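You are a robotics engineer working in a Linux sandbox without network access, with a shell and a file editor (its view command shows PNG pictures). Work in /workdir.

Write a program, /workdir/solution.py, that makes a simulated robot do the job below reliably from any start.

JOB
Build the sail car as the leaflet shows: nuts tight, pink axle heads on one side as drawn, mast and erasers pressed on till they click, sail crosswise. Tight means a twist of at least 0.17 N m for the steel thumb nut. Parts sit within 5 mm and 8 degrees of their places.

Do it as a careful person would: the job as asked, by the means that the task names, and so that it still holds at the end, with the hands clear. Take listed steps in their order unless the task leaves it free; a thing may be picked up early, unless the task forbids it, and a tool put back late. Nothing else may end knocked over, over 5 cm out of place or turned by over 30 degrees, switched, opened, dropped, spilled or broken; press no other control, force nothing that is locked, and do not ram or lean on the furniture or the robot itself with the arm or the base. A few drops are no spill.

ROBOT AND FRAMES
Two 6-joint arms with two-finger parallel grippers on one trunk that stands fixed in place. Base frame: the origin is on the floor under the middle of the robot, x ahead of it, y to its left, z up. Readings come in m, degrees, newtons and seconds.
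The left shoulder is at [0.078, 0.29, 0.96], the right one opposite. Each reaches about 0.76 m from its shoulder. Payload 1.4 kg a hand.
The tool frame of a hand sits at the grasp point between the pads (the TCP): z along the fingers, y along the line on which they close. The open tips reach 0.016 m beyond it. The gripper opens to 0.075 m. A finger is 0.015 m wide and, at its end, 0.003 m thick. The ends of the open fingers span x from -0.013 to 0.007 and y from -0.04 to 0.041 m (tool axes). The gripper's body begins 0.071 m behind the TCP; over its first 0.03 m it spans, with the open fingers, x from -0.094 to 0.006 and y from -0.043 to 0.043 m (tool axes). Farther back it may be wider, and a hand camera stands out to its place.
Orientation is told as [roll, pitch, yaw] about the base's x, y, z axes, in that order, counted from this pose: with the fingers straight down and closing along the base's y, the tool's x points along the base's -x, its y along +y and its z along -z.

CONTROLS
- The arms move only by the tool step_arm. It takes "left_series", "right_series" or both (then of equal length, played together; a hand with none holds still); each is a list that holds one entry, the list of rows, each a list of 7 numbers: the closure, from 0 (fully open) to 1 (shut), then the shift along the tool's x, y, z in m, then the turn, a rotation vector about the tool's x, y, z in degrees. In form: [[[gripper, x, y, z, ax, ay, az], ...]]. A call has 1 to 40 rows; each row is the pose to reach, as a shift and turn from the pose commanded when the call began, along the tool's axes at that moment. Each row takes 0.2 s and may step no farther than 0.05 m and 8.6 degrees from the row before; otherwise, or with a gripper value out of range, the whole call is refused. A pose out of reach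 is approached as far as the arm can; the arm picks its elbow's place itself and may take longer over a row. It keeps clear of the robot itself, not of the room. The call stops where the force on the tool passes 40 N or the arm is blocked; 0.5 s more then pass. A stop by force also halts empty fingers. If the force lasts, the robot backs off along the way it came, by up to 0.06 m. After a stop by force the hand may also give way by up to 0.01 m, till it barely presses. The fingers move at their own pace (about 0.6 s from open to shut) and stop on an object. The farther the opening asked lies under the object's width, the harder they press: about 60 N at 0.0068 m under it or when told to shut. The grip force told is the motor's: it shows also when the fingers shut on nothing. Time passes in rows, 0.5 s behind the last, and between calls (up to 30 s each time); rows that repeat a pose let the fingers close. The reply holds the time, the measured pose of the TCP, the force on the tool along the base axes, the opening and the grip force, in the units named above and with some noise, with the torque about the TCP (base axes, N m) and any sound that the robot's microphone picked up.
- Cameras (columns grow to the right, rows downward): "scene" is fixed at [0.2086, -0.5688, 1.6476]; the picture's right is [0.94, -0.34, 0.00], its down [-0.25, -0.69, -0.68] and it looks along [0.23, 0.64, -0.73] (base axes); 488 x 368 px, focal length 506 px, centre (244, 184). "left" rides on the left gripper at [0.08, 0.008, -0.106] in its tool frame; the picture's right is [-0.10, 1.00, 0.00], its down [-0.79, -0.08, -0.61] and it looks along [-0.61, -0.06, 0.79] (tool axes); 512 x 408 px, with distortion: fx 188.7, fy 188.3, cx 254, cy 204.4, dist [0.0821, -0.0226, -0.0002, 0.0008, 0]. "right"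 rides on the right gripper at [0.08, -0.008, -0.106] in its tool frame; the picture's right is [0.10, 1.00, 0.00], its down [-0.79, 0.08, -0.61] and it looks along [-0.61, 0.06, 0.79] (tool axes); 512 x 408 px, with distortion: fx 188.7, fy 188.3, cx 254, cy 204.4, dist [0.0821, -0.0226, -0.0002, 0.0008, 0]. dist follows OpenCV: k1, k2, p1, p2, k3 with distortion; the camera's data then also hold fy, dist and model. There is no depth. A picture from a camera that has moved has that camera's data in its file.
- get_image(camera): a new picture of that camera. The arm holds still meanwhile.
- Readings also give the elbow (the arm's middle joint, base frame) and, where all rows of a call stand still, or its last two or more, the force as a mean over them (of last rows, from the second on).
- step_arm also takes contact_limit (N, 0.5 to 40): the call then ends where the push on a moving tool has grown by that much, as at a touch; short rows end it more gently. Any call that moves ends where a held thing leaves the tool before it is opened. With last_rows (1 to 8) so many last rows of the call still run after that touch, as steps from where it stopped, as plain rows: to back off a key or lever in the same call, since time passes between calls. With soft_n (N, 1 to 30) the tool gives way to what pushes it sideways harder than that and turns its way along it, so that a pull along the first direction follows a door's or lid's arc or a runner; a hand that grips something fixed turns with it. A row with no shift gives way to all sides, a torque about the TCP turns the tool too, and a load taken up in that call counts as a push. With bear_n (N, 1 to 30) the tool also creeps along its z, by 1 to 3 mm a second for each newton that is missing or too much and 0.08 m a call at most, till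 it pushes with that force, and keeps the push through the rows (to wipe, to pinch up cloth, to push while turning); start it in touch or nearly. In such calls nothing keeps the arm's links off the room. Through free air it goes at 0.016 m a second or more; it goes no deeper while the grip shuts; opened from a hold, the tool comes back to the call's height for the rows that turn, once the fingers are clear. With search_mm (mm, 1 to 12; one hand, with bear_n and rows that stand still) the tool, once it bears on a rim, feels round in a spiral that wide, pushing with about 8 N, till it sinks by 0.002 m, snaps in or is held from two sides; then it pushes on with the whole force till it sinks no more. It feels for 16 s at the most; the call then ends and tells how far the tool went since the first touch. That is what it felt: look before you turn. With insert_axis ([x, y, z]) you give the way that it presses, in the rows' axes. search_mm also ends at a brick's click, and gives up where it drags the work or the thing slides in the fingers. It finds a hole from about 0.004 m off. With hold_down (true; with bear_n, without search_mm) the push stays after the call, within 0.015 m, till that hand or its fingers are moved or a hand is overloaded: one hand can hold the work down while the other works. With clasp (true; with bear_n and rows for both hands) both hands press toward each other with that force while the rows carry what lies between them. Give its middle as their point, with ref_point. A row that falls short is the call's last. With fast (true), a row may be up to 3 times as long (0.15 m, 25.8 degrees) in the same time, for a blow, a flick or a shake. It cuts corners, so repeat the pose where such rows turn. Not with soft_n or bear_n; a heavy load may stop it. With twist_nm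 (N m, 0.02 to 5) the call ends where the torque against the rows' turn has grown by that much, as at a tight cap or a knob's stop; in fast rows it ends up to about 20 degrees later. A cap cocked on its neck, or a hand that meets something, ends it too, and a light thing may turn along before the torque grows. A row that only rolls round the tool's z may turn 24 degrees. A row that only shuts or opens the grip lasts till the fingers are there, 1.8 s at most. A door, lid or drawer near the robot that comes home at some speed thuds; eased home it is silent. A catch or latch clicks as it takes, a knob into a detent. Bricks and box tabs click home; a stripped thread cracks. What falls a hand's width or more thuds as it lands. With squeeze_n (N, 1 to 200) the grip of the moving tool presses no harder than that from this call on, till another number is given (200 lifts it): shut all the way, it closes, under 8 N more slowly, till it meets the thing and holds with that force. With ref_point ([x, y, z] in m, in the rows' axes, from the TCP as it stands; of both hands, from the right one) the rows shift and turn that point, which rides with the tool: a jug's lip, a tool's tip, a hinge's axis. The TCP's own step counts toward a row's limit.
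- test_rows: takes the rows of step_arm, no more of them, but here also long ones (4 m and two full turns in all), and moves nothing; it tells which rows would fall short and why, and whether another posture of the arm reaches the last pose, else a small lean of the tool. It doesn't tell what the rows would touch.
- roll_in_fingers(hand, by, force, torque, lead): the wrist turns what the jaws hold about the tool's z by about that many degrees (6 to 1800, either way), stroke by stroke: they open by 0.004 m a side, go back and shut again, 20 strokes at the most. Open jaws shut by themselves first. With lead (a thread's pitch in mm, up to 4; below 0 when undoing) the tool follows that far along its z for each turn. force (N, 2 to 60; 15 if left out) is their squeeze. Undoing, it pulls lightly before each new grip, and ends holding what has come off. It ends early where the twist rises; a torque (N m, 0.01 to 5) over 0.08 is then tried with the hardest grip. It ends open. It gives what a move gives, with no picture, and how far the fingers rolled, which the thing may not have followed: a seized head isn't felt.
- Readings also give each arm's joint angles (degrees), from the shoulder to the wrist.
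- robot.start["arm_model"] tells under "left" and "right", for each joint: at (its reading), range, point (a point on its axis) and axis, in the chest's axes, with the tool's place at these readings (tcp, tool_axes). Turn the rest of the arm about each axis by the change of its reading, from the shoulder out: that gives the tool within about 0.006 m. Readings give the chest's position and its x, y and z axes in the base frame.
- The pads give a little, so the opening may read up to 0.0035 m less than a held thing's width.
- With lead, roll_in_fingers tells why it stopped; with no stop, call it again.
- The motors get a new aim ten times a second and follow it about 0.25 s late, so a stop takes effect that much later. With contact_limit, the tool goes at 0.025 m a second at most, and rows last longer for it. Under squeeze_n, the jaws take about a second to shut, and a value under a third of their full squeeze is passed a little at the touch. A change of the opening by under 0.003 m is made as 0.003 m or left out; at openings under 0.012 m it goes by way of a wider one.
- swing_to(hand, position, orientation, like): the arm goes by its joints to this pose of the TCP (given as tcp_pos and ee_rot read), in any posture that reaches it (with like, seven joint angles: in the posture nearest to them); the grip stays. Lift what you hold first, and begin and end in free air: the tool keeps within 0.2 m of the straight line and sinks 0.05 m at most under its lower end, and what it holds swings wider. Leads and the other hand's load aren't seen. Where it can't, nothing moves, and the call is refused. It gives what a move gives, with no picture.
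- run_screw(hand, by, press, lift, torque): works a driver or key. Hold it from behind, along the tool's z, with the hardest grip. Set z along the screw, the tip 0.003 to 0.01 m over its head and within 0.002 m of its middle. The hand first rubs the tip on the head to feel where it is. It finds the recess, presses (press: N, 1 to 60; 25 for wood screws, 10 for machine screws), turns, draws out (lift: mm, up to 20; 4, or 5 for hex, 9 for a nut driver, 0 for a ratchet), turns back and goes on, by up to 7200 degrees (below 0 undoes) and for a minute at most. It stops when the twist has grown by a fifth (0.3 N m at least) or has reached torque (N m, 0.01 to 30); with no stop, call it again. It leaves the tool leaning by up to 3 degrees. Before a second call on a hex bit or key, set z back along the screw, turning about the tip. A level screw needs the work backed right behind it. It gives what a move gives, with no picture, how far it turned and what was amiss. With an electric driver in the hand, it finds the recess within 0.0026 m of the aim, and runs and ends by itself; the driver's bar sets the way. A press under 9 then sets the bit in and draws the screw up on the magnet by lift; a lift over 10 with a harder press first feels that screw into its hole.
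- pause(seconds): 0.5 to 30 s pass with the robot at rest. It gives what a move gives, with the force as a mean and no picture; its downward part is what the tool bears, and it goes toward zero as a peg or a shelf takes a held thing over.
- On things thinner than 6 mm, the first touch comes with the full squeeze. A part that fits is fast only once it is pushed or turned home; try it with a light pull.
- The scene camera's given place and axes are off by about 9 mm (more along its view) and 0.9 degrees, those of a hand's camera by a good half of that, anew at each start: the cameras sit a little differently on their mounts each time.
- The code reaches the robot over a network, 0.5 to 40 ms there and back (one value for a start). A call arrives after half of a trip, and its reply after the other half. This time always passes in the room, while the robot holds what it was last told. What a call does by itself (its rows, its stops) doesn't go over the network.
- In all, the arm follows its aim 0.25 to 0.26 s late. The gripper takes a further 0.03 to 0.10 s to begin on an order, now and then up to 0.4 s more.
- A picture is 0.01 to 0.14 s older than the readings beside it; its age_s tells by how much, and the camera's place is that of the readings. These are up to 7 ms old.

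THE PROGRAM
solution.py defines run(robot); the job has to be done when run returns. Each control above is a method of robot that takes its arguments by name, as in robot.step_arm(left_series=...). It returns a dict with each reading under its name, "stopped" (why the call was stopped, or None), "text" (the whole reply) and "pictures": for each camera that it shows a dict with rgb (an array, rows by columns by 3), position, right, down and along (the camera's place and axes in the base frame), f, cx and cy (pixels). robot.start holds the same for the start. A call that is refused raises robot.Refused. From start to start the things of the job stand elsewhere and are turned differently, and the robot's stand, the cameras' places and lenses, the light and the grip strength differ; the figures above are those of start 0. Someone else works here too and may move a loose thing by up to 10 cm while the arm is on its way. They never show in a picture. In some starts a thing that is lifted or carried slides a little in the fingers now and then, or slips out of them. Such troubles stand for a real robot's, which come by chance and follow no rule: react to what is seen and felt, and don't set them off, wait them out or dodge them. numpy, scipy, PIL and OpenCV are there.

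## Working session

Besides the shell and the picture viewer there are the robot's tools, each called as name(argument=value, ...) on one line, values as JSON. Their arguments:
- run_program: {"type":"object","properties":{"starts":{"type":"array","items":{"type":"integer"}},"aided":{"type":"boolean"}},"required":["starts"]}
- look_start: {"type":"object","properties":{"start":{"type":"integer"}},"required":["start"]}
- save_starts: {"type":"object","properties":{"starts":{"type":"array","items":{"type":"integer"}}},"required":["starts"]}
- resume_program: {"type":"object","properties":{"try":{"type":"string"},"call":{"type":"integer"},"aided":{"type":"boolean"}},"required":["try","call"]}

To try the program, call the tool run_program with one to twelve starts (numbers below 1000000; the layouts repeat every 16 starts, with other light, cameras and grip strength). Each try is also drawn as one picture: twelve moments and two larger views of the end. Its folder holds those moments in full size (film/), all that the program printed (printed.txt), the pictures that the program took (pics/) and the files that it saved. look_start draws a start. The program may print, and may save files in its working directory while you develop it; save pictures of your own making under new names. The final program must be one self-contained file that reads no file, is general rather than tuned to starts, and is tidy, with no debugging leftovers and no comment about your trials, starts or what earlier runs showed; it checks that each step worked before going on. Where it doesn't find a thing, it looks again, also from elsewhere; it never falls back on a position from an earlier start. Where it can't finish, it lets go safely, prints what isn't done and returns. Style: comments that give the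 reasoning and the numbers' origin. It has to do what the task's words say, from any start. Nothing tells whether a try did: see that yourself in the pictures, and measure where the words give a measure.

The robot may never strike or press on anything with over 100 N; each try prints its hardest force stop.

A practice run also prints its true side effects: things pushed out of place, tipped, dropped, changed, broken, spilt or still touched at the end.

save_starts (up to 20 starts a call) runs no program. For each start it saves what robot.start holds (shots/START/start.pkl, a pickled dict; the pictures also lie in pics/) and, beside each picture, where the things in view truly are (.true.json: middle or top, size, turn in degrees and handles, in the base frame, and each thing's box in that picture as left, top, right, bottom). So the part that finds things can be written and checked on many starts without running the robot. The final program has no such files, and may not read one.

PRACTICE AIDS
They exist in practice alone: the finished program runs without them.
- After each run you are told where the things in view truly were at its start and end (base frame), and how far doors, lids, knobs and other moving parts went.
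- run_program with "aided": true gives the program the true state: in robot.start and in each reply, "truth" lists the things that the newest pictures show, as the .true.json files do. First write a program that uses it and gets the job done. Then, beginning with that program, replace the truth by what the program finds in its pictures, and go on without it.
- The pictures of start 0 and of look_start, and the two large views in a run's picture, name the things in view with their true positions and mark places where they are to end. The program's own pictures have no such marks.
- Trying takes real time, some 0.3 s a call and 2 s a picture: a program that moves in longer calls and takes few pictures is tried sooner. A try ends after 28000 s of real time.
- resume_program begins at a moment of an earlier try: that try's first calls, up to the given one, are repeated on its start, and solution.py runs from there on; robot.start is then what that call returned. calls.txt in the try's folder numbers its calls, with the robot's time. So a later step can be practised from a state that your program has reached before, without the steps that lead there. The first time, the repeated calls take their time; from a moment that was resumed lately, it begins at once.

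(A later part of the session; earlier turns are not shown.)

```bash
cd /workdir && ls && wc -l src/*.py dev/*.py && cat src/h_handle.py
```

```text
__pycache__
dev
mk.sh
pics
runs
shots
solution.py
src
start0
tmp
   101 src/a_head.py
   490 src/b_vision.py
    61 src/c_kin.py
   267 src/d_kit.py
   219 src/e_arm.py
   178 src/f_move.py
   305 src/g_see.py
   353 src/h_handle.py
   549 src/i_build.py
    13 dev/armfit.py
    29 dev/armfit2.py
    62 dev/ba.py
    46 dev/base.py
    19 dev/bench.py
    97 dev/dbg.py
    22 dev/e1.py
    27 dev/e10.py
    35 dev/e11.py
    47 dev/e12.py
    38 dev/e13.py
    29 dev/e2.py
    32 dev/e3.py
    55 dev/e4.py
    62 dev/e5.py
    12 dev/e6.py
    35 dev/e7.py
    40 dev/e8.py
    35 dev/e9.py
    48 dev/full.py
    82 dev/geo.py
    29 dev/kin.py
    30 dev/lib.py
    66 dev/mock.py
    12 dev/rec.py
    13 dev/sheet.py
    12 dev/sheet2.py
    29 dev/t1.py
    16 dev/t10.py
    12 dev/t11.py
    10 dev/t12.py
    14 dev/t13.py
    29 dev/t2.py
    11 dev/t20.py
    22 dev/t21.py
    27 dev/t22.py
    19 dev/t23.py
    10 dev/t24.py
    27 dev/t25.py
    24 dev/t26.py
    10 dev/t27.py
    23 dev/t28.py
    10 dev/t29.py
     7 dev/t3.py
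    11 dev/t30.py
    16 dev/t4.py
    36 dev/t5.py
    32 dev/t6.py
    24 dev/t7.py
    32 dev/t8.py
    20 dev/t9.py
     9 dev/tools.py
    80 dev/wire.py
    79 dev/wire2.py
  4189 total


# ---------------------------------------------------------------------------------------------
# Choosing grasps, picking parts up, and bringing them to their places.
# ---------------------------------------------------------------------------------------------

PLAY = 4.0          # the least gap between an opened finger and the part, in mm
# The corners of the fingertips; then those of the fingers' heels, the body, the motor and the camera.
TIP_CORNERS = np.array([(x, y, TIP) for x in (7.2, -5.2) for y in (-1, 1)])
BULK = np.array([(x, y, -64) for x in (-96, 7) for y in (-47, 47)] + [(-55, 0, -44), (-80, 0, -150), (-44, 36, -150),
                (-44, -36, -150), (-80, 0, -240), (-5, 0, -240), (66, 25, -95), (66, -25, -95), (95, 25, -115),
                (95, -25, -115), (112, 0, -142)])


def backed_off(T, length):
    """Tool poses drawn back from a grasp: halfway between upward and back along the fingers, between the pads."""
    up = unit(Z - T[..., :3, 1] * T[..., 2:3, 1])
    T = T.copy()
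    T[..., :3, 3] += length * unit(up - T[..., :3, 2])
    return T


def crowding(fingers, bulk):
    """The cost of these gaps: the fingertips are placed to about 1 mm, the rest of the hand to about 5."""
    cost = (np.maximum(3.5 - fingers, 0) / 1.5) ** 2 + (np.maximum(20 - bulk, 0) / 7) ** 2
    return np.where((fingers > 0.8) & (bulk > 7), cost, np.inf)


class Stay:
    """
    All the ways for an arm to hold a part through some poses; at the last it presses along `way` and opens.
    extra: a cost on top. reserved: things that stand for the room that the other arm is going to need.
    """

    def __init__(self, arm, part, poses, way=None, extra=0.0, reserved=()):
        self.arm, self.part, self.task = arm, part, (poses, way, extra, reserved)
        self.places = np.array(poses)[:, None] @ part.likes
        tools = self.places[:, :, None] @ part.grasps
        self.tools = np.concatenate([tools, backed_off(tools[-1:], 35)])
        unease, self.q = arm.unease(self.tools)
        tips = np.einsum('...ij,...pj->...pi', tools[-1, ..., :3, :3], TIP_CORNERS * np.c_[
            np.ones(len(part.widths)), part.widths / 2 + PLAY + 2.4, np.ones(len(part.widths))][:, None])
        tips, bulk = tips + tools[-1, ..., None, :3, 3], BULK @ tools[-1, ..., :3, :3].swapaxes(-1, -2) + tools[-1, ..., None, :3, 3]
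        self.ease = unease.max(0) + extra
        if way is not None:
            # The wrist is the softest: the part is best pressed along a line that passes near it.
            wrists = tools[-1, ..., :3, :] @ [-ASIDE, 0, -HAND, 1]
            self.ease += (np.linalg.norm(np.cross(wrists - poses[-1][:3, 3], way), axis=-1) / 60) ** 2
        self.cost = self.ease + crowding(*[(p[..., 2] - ground(p)).min(-1) for p in (tips, bulk)])
        self.checked = np.zeros(self.cost.shape, bool)

    def check(self, like, g, things):
        """Replaces the cost of one way, which so far knows of the ground alone, by its true one."""
        if not self.checked[like, g]:
            arm, things, bulk = self.arm, [*things, *self.task[3]], 20
            # The fingers must also have room to close: a holder's rim or the part's neighbour may lie between them.
            arm.show(self.q[-2, like, g], self.tools[-2, like, g], self.part.widths[g])
            fingers = clearance(arm.fingers, things, 3.5)
            for T, q in list(zip(self.tools[:, like, g], self.q[:, like, g]))[::-1]:
                if crowding(fingers, bulk) < np.inf:
                    arm.show(q, T, self.part.widths[g] + 2 * PLAY)
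                    fingers = clearance(arm.fingers, things, fingers)
                    bulk = clearance([arm.palm] + arm.links, things, bulk)
            cost = max(self.cost[like, g], self.ease[like, g] + crowding(fingers, bulk))
            # Poses close to a crowded one are likely to be crowded too, and are put back in the queue.
            close = np.abs(self.tools[-1, ..., :3, :] - self.tools[-1, like, g, :3]) @ [1, 1, 1, 0.02]
            self.cost[(close.sum(-1) < 1.0) & ~self.checked] += 0.25 * min(cost - self.cost[like, g], 2)
            self.cost[like, g], self.checked[like, g] = cost, True


def outlook(stays):
    """The least that each grasp can cost the left and the right arm in any of the stays; half its own cost included."""
    never = [np.full(len(stays[0].part.costs), np.inf)]
    return np.array([np.min(never + [stay.cost.min(0) + stay.part.costs / 2 for stay in stays if stay.arm.side == side], 0)
                     for side in (1, -1)])


def in_lanes(points):
    """Whether points lie where the fingers work on the wheels, the axles and the hub erasers."""
    x, y = np.abs(points[..., 0]), points[..., 1]
    return (np.abs(x - AXLE_X) < 32) & (y > -150) & (y < 250)


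class Plan:
    """An arm, a grasp, and the part's poses (of those that look the same) where it is taken and put."""

    def __init__(self, source, goal, s, d, g, cost):
        self.arm, self.part, self.cost = source.arm, source.part, cost
        self.like, self.places = self.part.likes[s], goal.places[:, d]
        self.grasp, self.width = self.part.grasps[g], self.part.widths[g]


class Handling(Seeing):

    def suits(self, arm, part, g):
        """Whether the part keeps clear of the hand that holds it, but for the pads."""
        if (arm.side, g) not in part.roomy:
            arm.show(PARKED, part.T @ part.grasps[g], part.widths[g] + 1.5)
            part.roomy[arm.side, g] = clearance([part], arm.fingers, 1) > 0 and clearance([part], [arm.palm], 6) >= 6
        return part.roomy[arm.side, g]

    def stays(self, part, poses, way=None, extra=0.0):
        return [Stay(arm, part, poses, way, extra) for arm in self.arms]

    def lying(self, part, T, reserved=()):
        return [Stay(arm, part, [shifted(T, part.way_out * Z), T], None, 0, reserved) for arm in self.arms]

    def match(self, sources, goals, patience=120):
        """The best plan from one of the sources to one of the goals, or None. Without sources, each goal is its own."""
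        part, best, count = goals[0].part, None, 0
        pairs = [(a, b) for b in goals for a in sources or [b] if a.arm is b.arm]
        own = [part.costs.astype(float) for _ in pairs]
        while count < patience:
            totals = np.array([a.cost.min(0) + b.cost.min(0) + c for (a, b), c in zip(pairs, own)])
            n, g = np.unravel_index(totals.argmin(), totals.shape)
            if totals[n, g] + 0.3 + count / 50 >= (best.cost if best else np.inf):
                break
            (a, b), arm = pairs[n], pairs[n][0].arm
            if not self.suits(arm, part, g):
                own[n][g] = np.inf
                continue
            s, d, other = a.cost[:, g].argmin(), b.cost[:, g].argmin(), self.other(arm)
            things = self.standing([part]) + (other.show() if other.load else other.show(PARKED))
            b.check(d, g, things)
            if b.cost[d, g] < np.inf:
                a.check(s, g, things)
            cost, count = a.cost[s, g] + b.cost[d, g] + own[n][g], count + 1
            if cost < (best.cost if best else np.inf):
                best = Plan(a, b, s, d, g, cost)
        for arm in self.arms:
            arm.show()
        return best

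    def as_held(self, arm, tasks):
        """The best plan for one of the stays' tasks with the load as it lies in the hand, or None."""
        held = copy.copy(arm.load)
        held.grasps, held.widths, held.costs = inv(arm.hold)[None], np.array([arm.width]), np.zeros(1)
        held.roomy = {(arm.side, 0): True}
        return tasks and self.match(None, [Stay(arm, held, *task) for task in tasks])

    def free_places(self, part):
        """Poses in which the part could lie on the board, away from the other things and from the car's lanes."""
        points = np.vstack([apply(thing.T, thing.wire) for thing in self.standing([part, self.shelf])])
        obstacles = cKDTree(points[points[:, 2] > 1, :2])
        grid = np.array([(x, y, 0.0) for x in range(-130, 131, 10) for y in range(-330, 331, 10)])
        if part is self.sail and part.axis[2] > 0.98 and not self.holder(part):
            yield from ((-2, part.T @ pose(R=spin(2, yaw))) for yaw in range(-75, 76, 15) if yaw)
        for rest in part.rests + part.leans:
            for yaw in [0] if part.round and abs(rest[2, 2]) > 0.99 else range(0, 360, 30):
                T = pose(R=spin(2, yaw)) @ rest
                T = shifted(T, -apply(T, part.middle) * [1, 1, 0])
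                outline = (grid[:, None] + apply(T, part.wire[::1 + len(part.wire) // 30]))[..., :2]
                room = obstacles.query(outline, distance_upper_bound=35)[0].min(1)
                cost = (np.maximum(32 - room, 0) / 10) ** 2 + np.linalg.norm(grid - part.centre, axis=1) / 200
                cost += 4 * in_lanes(outline).any(1)
                cost[(room < 10) | (np.abs(outline) > (145, 345)).any((1, 2))] = np.inf
                for _ in range(3):
                    if cost.min() < np.inf:
                        yield cost.min(), shifted(T, grid[cost.argmin()])
                        cost[np.linalg.norm(grid - grid[cost.argmin()], axis=1) < 120] = np.inf

    def detour(self, part, goals, worth=np.inf, later=()):
        """
        A plan that lays the part down where it can be taken better for its goal, also with the `later` things
        there. None if no such plan costs less than `worth`.
        """
        sources, (costs, places) = self.lying(part, part.T), zip(*self.free_places(part))
        rests = np.array([outlook(self.lying(part, T)) for T in places])
        direct = (rests + outlook(goals)).min((1, 2))
        # A place that doesn't lead to the goal may still lead to another one that does.
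        onward = np.array([20 + min((costs + direct + (rests + rest).min((1, 2))).min(), 80 + 20 * self.random.random())
                           for rest in rests])
        least = costs + (rests + outlook(sources)).min((1, 2)) + np.minimum(direct, onward)
        best = worth, None
        for i in np.argsort(least)[:25]:
            if least[i] + 1 < best[0]:
                rest = self.lying(part, places[i], later)
                first = self.match(sources, rest, 40)
                second = first and self.match(rest, goals, 40)
                if first:
                    best = min(best, (costs[i] + first.cost + (second.cost if second else onward[i] + 10), first),
                               key=lambda way: way[0])
        return best[1]

    def opening_at(self, arm, T, width, part):
        """The widest opening, up to 9 mm a side more than the part needs, that doesn't crowd the fingers."""
        q, gaps = arm.flaws.joints(T), []
        openings = np.minimum(width + 2 * np.array([PLAY, 6.5, 9]), FULL_GAP)
        for opening in openings:
            arm.show(q, T, opening)
            gaps.append(clearance(arm.fingers, self.standing([part]), 4))
        arm.show()
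        return float(openings[np.array(gaps) > gaps[0] - 0.5].max())

    def take(self, plan):
        """Goes to the part, looks at it once more from close by, and grips it."""
        arm, part = plan.arm, plan.part
        part.T = part.T @ plan.like
        self.park(self.other(arm))
        arm.opening = self.opening_at(arm, part.T @ plan.grasp, plan.width, part)
        self.travel(arm, backed_off(part.T @ plan.grasp, 35))
        if not self.scan([arm], part, part.doubt, 9 * part.doubt if part.fitted else part.doubt + ASTRAY)[part] and not part.fast:
            part.lose()
            self.hunt_all(self.views[arm])
            raise Trouble('the %s is no longer where it was' % part.name)
        T = part.T @ plan.grasp
        self.glide(arm, backed_off(T, 14))
        self.home_in(arm, backed_off(T, 14), TIP * Z, 1.5)
        self.glide(arm, backed_off(T, 0.5), 9)
        self.home_in(arm, T, TIP * Z, 1.0, tries=3)
        miss = offset(T, arm.T)
        self.grip(arm, 0, part.squeeze)
        part.stored = False
        if not -5 < arm.gap - plan.width < part.excess:
            self.let_go(arm, plan.width, part)
            raise Trouble('the %s is not between the pads' % part.name)
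        part.squash(arm.gap / plan.width)
        # The pads centre the part and square it up; the other errors stay in the hold.
        arm.load, arm.hold, arm.width = part, inv(plan.grasp @ nudge(miss * [1, 0, 1, 0, 1, 0])), plan.width

    def carry(self, plan):
        """Takes the part to the first of the plan's places."""
        self.take(plan)
        plan.part.fitted = False
        self.glide(plan.arm, shifted(plan.arm.T, plan.part.way_out * Z), 12, free=False)
        self.travel(plan.arm, self.tool_for(plan.arm, plan.places[0]))

    def bring(self, part, goals, mates):
        """
        Carries a part to one of the goals, and looks at it and its mates there. Where no good grasp serves, or
        it has slid too far in the fingers, it is first laid down otherwise.
        """
        for arm in self.arms:
            if arm.load not in (None, part):
                self.put_down(arm)
        for _ in range(6):
            arm = self.holder(part)
            if arm:
                plan = self.as_held(arm, [goal.task for goal in goals if goal.arm is arm])
                if not plan:
                    self.put_down(arm)
                    continue
                self.travel(arm, self.tool_for(arm, plan.places[0]))
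            else:
                self.seek(part)
                plan = self.match(self.lying(part, part.T), goals)
                ideal = min((goal.cost.min(0) + part.costs).min() for goal in goals)
                # Each further grasp may fail, so a detour has to gain much.
                detour = (not plan or plan.cost > ideal + 12) and self.detour(part, goals, plan.cost - 8 if plan else np.inf)
                if detour:
                    self.go_round(detour)
                    continue
                if not plan:
                    break
                self.carry(plan)
            self.check_hold(plan.arm, mates)
            slide = offset(plan.grasp, inv(plan.arm.hold))
            if np.linalg.norm(slide[:3]) < 3.5 and np.linalg.norm(slide[3:]) < 6:
                return plan
        raise NoWay('no way to take the %s to its place' % part.name)

    def go_round(self, plan):
        """Lays the part down at the plan's place; one that is only to be turned is turned as it stands."""
        arm, part, place = plan.arm, plan.part, plan.places[-1]
        if np.linalg.norm(place[:3, 3] - part.p) < 0.1:
            self.take(plan)
            arm.engaged, place = True, pose(part.p, place[:3, :3])
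            self.glide(arm, self.tool_for(arm, place), free=False)
            self.leave(arm, place)
        else:
            self.carry(plan)
            self.check_hold(arm)
            self.lay(arm, place)

    def put_down(self, arm):
        """Lays the load down as it is held."""
        part = arm.load
        plan = self.as_held(arm, [([shifted(T, part.way_out * Z), T], None, cost) for cost, T in self.free_places(part)])
        if not plan:
            raise NoWay('no place to put the %s down' % part.name)
        self.travel(arm, self.tool_for(arm, plan.places[0]))
        self.lay(arm, plan.places[-1])

    def lay(self, arm, place):
        self.glide(arm, self.tool_for(arm, shifted(place, 4 * Z)), 9)
        self.glide(arm, self.tool_for(arm, shifted(place, -1.5 * Z)), 5, free=False)
        self.leave(arm, place)

    def leave(self, arm, place):
        """Lets the load go on the board, and looks how it has come to lie."""
        part = arm.load
        self.let_go(arm)
        part.T, part.doubt = place, LEVEL
        if not self.look([arm], {part: TILTED + spread(2, 2, 0, 0, 0, 0)})[part]:
            part.lose()

    def check_hold(self, arm, mates=None, witness=False):
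        """
        Looks how the part lies in the hand, and where the things are that it is to meet (thing: covariance).
        The hand's own camera hardly sees a slide along its view, and the fingers may shade the part;
        so where there is doubt the other hand looks too, from the side.
        """
        part, other = arm.load, self.other(arm)
        if arm.gap < arm.width - 6:
            raise Trouble('the %s has slipped out of the fingers' % part.name)
        if not witness and self.scan([arm], part, SNUG, SLIPPED, mates)[part]:
            return
        try:
            if not other.load:
                self.watch(other, [part.centre], 170, [part.centre - (arm.T @ arm.mount)[:3, 3]])
        except NoWay:
            self.scan([arm], part, SNUG, SLIPPED, mates)
        else:
            self.scan(self.arms, part, 4 * SNUG, SLIPPED, mates)
            self.park(other)

    def tool_for(self, arm, place):
        return place @ inv(arm.hold)

    def relax(self, arm):
        """Takes the strain out of the soft joints, so that the hand stays where it is when it lets go."""
        if np.abs(arm.q + arm.droop - arm.aim).max() > 0.7:
            self.send({arm: arm.paced([arm.aim, arm.q + arm.droop], 15)})

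    def let_go(self, arm, width=None, part=None):
        part, width = part or arm.load, width or arm.width
        self.relax(arm)
        arm.load, arm.engaged = None, False
        part.squash(1)
        self.grip(arm, self.opening_at(arm, arm.T, width, part))
        self.glide(arm, backed_off(arm.T, 35), 12)

    def recover(self, afresh):
        """After a trouble, gets both hands into free air. A load stays in the hand, unless it is to be taken afresh."""
        for arm in self.arms:
            part = arm.load
            if part and (arm.engaged or arm.gap < arm.width - 6):
                slipped = arm.gap < arm.width - 6
                self.let_go(arm)
                part.doubt = TILTED
                if slipped or not self.scan([arm], part, TILTED, ASTRAY)[part]:
                    part.lose()
            elif part:
                self.relax(arm)
                self.scan([arm], part, SNUG, SLIPPED)
            elif self.room(arm, arm.q, 6, alone=True) < 6:
                self.relax(arm)
                if arm.opening < arm.gap:
                    self.grip(arm, min(arm.gap + 2 * PLAY, FULL_GAP))
                self.glide(arm, backed_off(arm.T, 35), 12)
        for arm in self.arms:
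            if arm.load and afresh:
                self.put_down(arm)
```

```bash
cd /workdir && cat src/d_kit.py
```

```text
# ---------------------------------------------------------------------------------------------
# The kit. Its sizes were measured in close-up pictures. The board's frame has its origin in the
# middle of the board's top, x toward the car's nose, y to the car's left and z up.
# ---------------------------------------------------------------------------------------------

# Colours as they look on a face that points up and on one that points sideways.
SLATE, TABLE = ((85, 115, 135), (70, 60, 45)), ((175, 175, 135), (105, 105, 80))
PLY, GROOVE = ((190, 190, 155), (65, 60, 40)), ((120, 120, 100), (70, 65, 45))
WOOD, CORK = ((140, 115, 80), (65, 50, 30)), ((130, 115, 80), (85, 75, 50))
TYRE, BLUE = ((170, 185, 165), (105, 120, 105)), ((30, 60, 140), (20, 40, 95))
GREEN, YELLOW = ((55, 160, 95), (25, 90, 45)), ((185, 175, 55), (130, 120, 30))
PINK, CEDAR = ((185, 130, 185), (130, 85, 130)), ((185, 175, 130), (140, 125, 90))
PURPLE, WHITE = ((100, 60, 160), (65, 35, 110)), ((195, 210, 215), (125, 135, 135))
RED, ORANGE = ((160, 50, 50), (115, 35, 35)), ((205, 125, 45), (140, 80, 25))
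GREY, HOLE = ((55, 62, 66), (35, 40, 40)), ((35, 35, 30), (30, 30, 25))

TABLE_TOP = -11.0           # the board is 11 mm thick
BOARD_HEIGHT = 751.0        # of its top, over the floor
CHASSIS_TOP, DECK_TOP, STUD_TOP = 32.0, 40.0, 52.0
STUD_X, AXLE_X, MAST_X = 28.0, 58.0, 102.5
WHEEL_Y, WHEEL_RADIUS, HUB_HALF = 47.5, 25.5, 11.1
AXLE_LENGTH, HEAD_LENGTH, MAST_LENGTH, COLLAR_TOP = 159.5, 14.0, 162.0, 60.0
NUT_HEIGHT, ERASER_LENGTH, SAIL_HEIGHT = 14.0, 37.0, 75.0
WHEEL_STORES = ((0, 190), (0, 270), (-25, -190), (-25, -270))
HUB_STORES = ((50, -190), (50, -270))
AXLE_STORES = (-120, 120)

# How far off a thing may be, in mm and degrees: lying level or tilted, between the pads, in the cradle, or nudged.
LEVEL, TILTED = spread(1.5, 1.5, 0.3, 0.5, 0.5, 3), spread(2, 2, 0.7, 6, 6, 6)
SNUG, SLIPPED = spread(1, 0.4, 1, 0.6, 2, 0.6), spread(5, 0.5, 5, 1.5, 12, 1.5)
CRADLED, ASTRAY = spread(0.4, 0.4, 0.05, 0.05, 0.05, 0.3), spread(5, 5, 2, 3, 3, 8)


def fence(x, y, half_x, half_y, bar, height):
    """Four low bars round a part's place."""
    x0, x1, y0, y1, z = x - half_x, x + half_x, y - half_y, y + half_y, (0, height)
    return [box((x0, x0 + bar), (y0, y1), z, WOOD), box((x1 - bar, x1), (y0, y1), z, WOOD),
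            box((x0 + bar, x1 - bar), (y0, y0 + bar), z, WOOD), box((x0 + bar, x1 - bar), (y1 - bar, y1), z, WOOD)]


def make_board():
    """The board with its label, the chassis' cradle, and the holders of the other parts."""
    solids = [box((-150, 150), (-350, 350), (TABLE_TOP, 0), SLATE), box((-145, -131), (-60, 60), (0, 0.2), WHITE),
              box((-97.6, -85.7), (-24, 24), (0, 22), WOOD), box((121, 132.6), (-24, 24), (0, 22), WOOD),
              box((-85.7, 121), (-24, 24), (0, 14), WOOD), box((107.3, 132.7), (-182.7, -157.3), (0, 22), WOOD),
              rod(0, 7.4, 4.7, 4.7, WOOD, (125, 105))]
    for s in (-1, 1):
        solids.append(box((-25.8, 25.8), (s * 35.8, s * 45.4), (0, 26), WOOD))
        solids.append(box((-145, -85), (-255 + s * 46, -255 + s * 53.7), (0, 8), WOOD))
        for x in (-AXLE_X, AXLE_X):
            solids += fence(x, s * WHEEL_Y, 22, 11.7, 3.3, 5.8)
    for x, y in WHEEL_STORES:
        solids += fence(x, y, 22, 12, 3.1, 5.8)
    for x, y in HUB_STORES:
        solids += fence(x, y, 12, 23.1, 3.2, 3.2)
    for x, y in itertools.product(AXLE_STORES, (205, 285)):
        for x0, x1, top in ((-14, -5.6, 16.7), (-5.6, 5.6, 12), (5.6, 14, 16.7)):
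            solids.append(box((x + x0, x + x1), (y - 3.8, y + 3.8), (0, top), WOOD))
    return Thing('board', solids)


def make_table():
    """The table round the board, and the room taken by the leaning leaflet and by the tub behind the board."""
    leaflet = [(x + 0.75 * (z - TABLE_TOP), y, z) for x in (180, 230) for y in (-400, 400) for z in (TABLE_TOP, 260)]
    return Thing('table', [box((-197, 400), (-520, 480), (TABLE_TOP - 25, TABLE_TOP), TABLE, False),
                           Hull(leaflet, (BEYOND, BEYOND), False),
                           box((142, 400), (-650, -372), (TABLE_TOP, 100), (BEYOND, BEYOND), False)])


def make_shelf():
    """The plate that carries the arms, in the chest's frame, with the margin that test_rows shows the robot to keep."""
    return Thing('shelf', [box((-90, 166), (-440, 440), (-172, -100), GREY, False)])


def ground(points):
    """The height of the board or the table under the points."""
    return np.where((np.abs(points[..., :2]) <= (150, 350)).all(-1), 0, TABLE_TOP)


def make_chassis():
    width, height, a, b = (-35, 35), (14.5, CHASSIS_TOP), AXLE_X - 5.8, AXLE_X + 5.8
    solids = [box(x, width, height, PLY) for x in ((-85, -b), (-a, a), (b, 85))]
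    solids += [box((85, 120), (-20, 20), height, PLY), rod(31, CHASSIS_TOP + 0.05, 5.75, 5.75, HOLE, (MAST_X, 0))]
    for s in (-1, 1):
        solids += [box((s * a, s * b), width, (14.5, 21), GROOVE), rod(CHASSIS_TOP, STUD_TOP, 3, 3, STEEL, (s * STUD_X, 0))]
    return Thing('chassis', solids)


def spins(step, flips=False):
    """Turns about a part's own z, so many degrees apart; with `flips` also with that axis reversed."""
    turns = [pose(R=spin(2, a)) for a in np.arange(0, 360, step)]
    return np.array(turns + [pose(R=spin(0, 180)) @ T for T in turns if flips])


def grasp(point, pitch, depth, frame=np.eye(3)):
    """
    A tool pose in a part's frame. The fingers close along the frame's y and come down its z, pitched about
    y. The part's `point` lies between the pads, `depth` from their tips and in the middle of their width.
    """
    R = frame @ spin(1, -pitch) @ DOWN
    return pose(point - R @ [1 - 0.3 * max(depth - 6, 0), 0, TIP - depth], R)


def bite(height, pitch, depth):
    """A grasp across a rod along z. The pads reach `depth` past its axis, and cover it evenly round that height."""
    R = spin(1, -pitch) @ DOWN
    corners = np.array([(7.2, 0, 0), (7.2, 0, TIP), (-5.2, 0, TIP), (-18.5, 0, 0)]) @ R.T
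    past = corners[:, 0] * np.sign(R[0, 2])
    past += depth - past.max()
    ends = [a + (b - a) * u / (u - v) for a, b, u, v in zip(corners, np.roll(corners, 1, 0), past, np.roll(past, 1))
            if (u > 0) != (v > 0)]
    return pose(height * Z - np.mean(ends, 0), R)


class Part(Thing):
    """
    A loose part. likes: the poses in which it looks the same. grasps: rows of (tool pose, width between the
    pads, cost). squeeze: in N. rests: how it can lie on a flat top. way_out: the lift that frees it.
    excess: pads that stay so much farther apart than its width hold something else.
    It is known once it has been seen, and sure once from close by. It is fitted when it has been seen in its
    place on the car, and fast when it can't come off: screwed tight, clicked home or on its axle.
    """

    def __init__(self, name, solids, T, likes, grasps, squeeze, rests, way_out=20.0):
        super().__init__(name, solids, T)
        self.likes, self.squeeze, self.rests, self.way_out = likes, squeeze, rests, way_out
        self.grasps, self.widths, self.costs = (np.array(column) for column in zip(*grasps))
        self.round = len(likes) > 4
        self.known = self.sure = self.stored = T is not None
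        self.doubt, self.roomy, self.leans, self.excess = LEVEL, {}, [], 2.5
        self.fitted = self.fast = False

    def nearest(self, place):
        """Of the poses that look like `place`, the one nearest to the part's own."""
        like = max(place @ self.likes, key=lambda T: (T[:3, :3] * self.T[:3, :3]).sum())
        return pose(like[:3, 3], turn(swing(self.axis, like[:3, 2])) @ self.T[:3, :3]) if self.round else like

    def lose(self):
        self.known = self.sure = self.fitted = self.fast
        self.stored = False

    def squash(self, share):
        """Shows the part as it looks when the pads, which close along its y, leave it this share of its width."""


class Eraser(Part):

    def squash(self, share):
        self._edges = None
        for solid in self.solids:
            solid.scale = np.array([1, min(share, 1), 1])


def make_deck():
    solids = [box((-80, 80), (-28, 28), (-4, 4), GREEN)]
    solids += [rod(-4.05, 4.05, 4.3, 4.3, HOLE, (x, 0)) for x in (-STUD_X, STUD_X)]
    grasps = [(grasp(0 * Z, pitch, depth), 56, abs(depth - 3) / 2)
              for pitch in range(-45, 46, 5) for depth in (0, 1, 2, 3)]
    return Part('deck', solids, pose((-115, -255, 12), spin(2, 90)), spins(180, True), grasps, 25, [pose(4 * Z)])


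def make_nut():
    """A twelve-sided head, 10 mm high, on a boss. The origin lies halfway up the whole."""
    half = NUT_HEIGHT / 2
    solids = [rod(-3, half, 11.85, 11.85, STEEL), rod(-half, -3, 7, 7, STEEL), rod(-half - 0.05, half + 0.05, 3.5, 3.5, HOLE)]
    grasps = [(grasp(2 * Z, pitch, depth), 23.5, (6 - depth) / 2) for pitch in range(-180, 180, 5) for depth in (2, 4, 6)]
    # One that lies on its head is turned over in two goes, by way of its side. For that the hand has to lean far
    # over, and so to take it high up. Let go 12 degrees short of its side, it falls onto it.
    grasps += [(grasp(-1 * Z, s * pitch, 2), 23.5, 3) for pitch in range(125, 160, 5) for s in (-1, 1)]
    nut = Part('nut', solids, None, spins(10), grasps, 20, [pose(half * Z), along(half * Z, -Z), along(11.7 * Z, X)])
    nut.leans = [pose(13 * Z, spin(1, 102))]
    return nut


def make_wheel(x, y):
    solids = [rod(-5.9, 5.9, WHEEL_RADIUS, WHEEL_RADIUS, TYRE), rod(-6, 6, 25, 25, BLUE),
              rod(-HUB_HALF, HUB_HALF, 9.2, 9.2, CORK), rod(-HUB_HALF - 0.05, HUB_HALF + 0.05, 6.3, 6.3, HOLE)]
    # By the faces, between the rim and the hub; a wheel that has fallen over only by the tyre.
    grasps = [(grasp(19 * Y, pitch, 5, spin(0, -90)), 13, (pitch / 30) ** 2) for pitch in range(-40, 41, 10)]
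    grasps += [(grasp(0 * Z, pitch, 4), 51, 6) for pitch in range(-60, 61, 10)]
    rests = [along(WHEEL_RADIUS * Z, X), pose(12.8 * Z, spin(1, 16))]
    return Part('wheel', solids, along((x, y, WHEEL_RADIUS), Y), spins(10, True), grasps, 20, rests)


def pencil(start, length, radius, paint):
    """A pencil's shaft from `start` on, its sharpened cone and its lead."""
    return [rod(start, length - 15, radius, radius, paint), rod(length - 15, length - 4.4, radius, 2.3, CEDAR),
            rod(length - 4.4, length, 2.3, 0.8, HOLE if paint is YELLOW else paint)]


def make_axle(x):
    solids = [rod(0, HEAD_LENGTH, 8.6, 8.6, PINK)] + pencil(HEAD_LENGTH, AXLE_LENGTH, 5.3, YELLOW)
    # By the head, so that it can be pushed all the way in.
    grasps = [(bite(height, pitch, depth), 15.7, abs(height - 6.5) / 2 + (8 - depth) / 4)
              for pitch in range(-140, 141, 10) if abs(pitch) > 30 for height in (2.5, 4.5, 6.5) for depth in (5, 8)]
    axle = Part('axle', solids, along((x, 318.7, 17.1), -Y), spins(10), grasps, 30, [along(8.6 * Z, (1, 0, -0.025))])
    axle.excess = 1.0       # the wheel's hub beside the soft head reads only 1.6 mm wider
    return axle


def make_eraser(name, paint, T):
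    """A cap eraser: its opening lies at the origin, and z runs to its closed end."""
    solids = [rod(0, 28.5, 8.3, 8.3, paint), rod(28.5, ERASER_LENGTH, 8.3, 3.8, paint),
              rod(-0.05, 1, 6.6, 6.6, 0.55 * np.array(paint))]
    grasps = [(bite(height, pitch, depth), 16.5, abs(height - 19) / 4 + (5.5 - depth) ** 2 / 4)
              for pitch in range(-140, 141, 10) if abs(pitch) > 30 for height in (15, 19) for depth in (2.5, 4, 5.5)]
    return Eraser(name, solids, T, spins(10), grasps, 12, [along(8.3 * Z, X)])


def make_mast():
    solids = pencil(0, MAST_LENGTH, 5.35, PURPLE) + [rod(COLLAR_TOP - 5, COLLAR_TOP, 7.6, 7.6, TYRE)]
    # The lower the grasp, the less a slant in the fingers moves the foot.
    grasps = [(grasp(height * Z, pitch, 12), 10, height / 30)
              for pitch in range(-130, 131, 10) for height in range(40, 131, 10) if abs(height - COLLAR_TOP) > 15]
    return Part('mast', solids, pose((120, -170, 0)), spins(10), grasps, 60, [along(5.3 * Z, (1, 0, 0.04))], 35)


def make_sail():
    height = (0, SAIL_HEIGHT)
    solids = [box((-0.9, 0.9), (-45.6, 45.6), height, WHITE), rod(*height, 7.2, 7.2, WHITE),
              rod(-0.05, SAIL_HEIGHT + 0.05, 5.6, 5.6, HOLE)]
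    solids += [box((-1, 1), (s * 18.8, s * 34.3), height, RED) for s in (-1, 1)]
    # By the tube, a finger on either side of the card, which lets them close up to 30 degrees askew.
    grasps = [(grasp(level * Z, pitch, 7, spin(2, 90 + skew)), 14.5, (skew / 20) ** 2)
              for pitch in range(-100, 101, 5) for skew in range(-30, 31, 10) for level in (62, 69)]
    return Part('sail', solids, pose((120, -275, 0)), spins(180), grasps, 10, [np.eye(4)], 40)


# ---------------------------------------------------------------------------------------------
# A hand's shape, in the tool frame of the left one; the right one is its mirror image in y.
# ---------------------------------------------------------------------------------------------

TIP = 15.5          # the fingertips reach this far beyond the TCP
FULL_GAP = 75.0

# The fingers' outline as the hand's camera sees it: the finger's side (0: the rail), and the corners.
OUTLINE = ((-1, ((7.25, -1.66, 11.77), (7.43, -6.22, -14.96), (7.77, -23.03, -56.2), (6.3, -24.52, -63.27), (-40, -24.09, -63.42))),
           (-1, ((-53.45, -1.75, -41.74), (-18.3, 0, -0.18), (-5.13, 0, 14.53), (6.95, 0, 13.65))),
           (1, ((-41.98, 25.21, -69.89), (3.92, 24.64, -70.3), (7.11, 22.29, -51.8), (7.73, 6.48, -15.38), (6.21, 2.38, 13.69))),
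           (1, ((3.01, 0, 14.53), (-5.62, 0, 14.79), (-18.73, 0, 0.04), (-49.49, 1.84, -36.65))),
           (1, ((7.16, -12.2, -65.35), (6.92, -31.99, -65.25))),
           (0, ((-0.68, -1.3, -71.55), (-0.47, -19.4, -71.66))))


def make_finger(outward):
    """A thin wedge at the tip and a thick one behind it; the pad lies in the plane y = 0."""
    waist = [(7.5, 0, -15), (7.5, 6.5, -15), (-31, 0, -15), (-31, 3, -15)]
    tip = [(x, y, TIP) for x in (7.2, -5.2) for y in (0, 2.4)]
    root = [(7.5, 23, -54), (7, 25, -70), (7, 0, -70), (-42, 25, -70), (-78, 0, -70), (-78, 3, -70)]
    heel = [(x, y, z) for x, z in ((-55, -44), (-55, -70), (-96, -70), (-96, -62)) for y in (0, 8)]
    return Thing('finger', [Hull(np.array(corners) * [1, outward, 1], GREY, False)
                            for corners in (waist + tip, waist + root, heel)])


def make_palm(side):
    """The gripper's body, its motor, and the camera on its stick."""
    camera = list(itertools.product((-18, 18), (-17, 17), (-32, 2))) @ spin(1, 37.5)
    return Thing('palm', [box((-94, 7), (-47, 47), (-101, -69), GREY, False),
                          rod(-150, -101, 36, 36, GREY, (-ASIDE, 0), False),
                          Round((-15, 0, -135), (85, 8 * side, -126), 7, 7, GREY, False),
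                          Hull(camera + [80, 8 * side, -106], GREY, False)])


def make_link(length, radius):
    return Thing('link', [rod(-radius, length + radius, radius, radius, (BEYOND, BEYOND), seen=False)])
```

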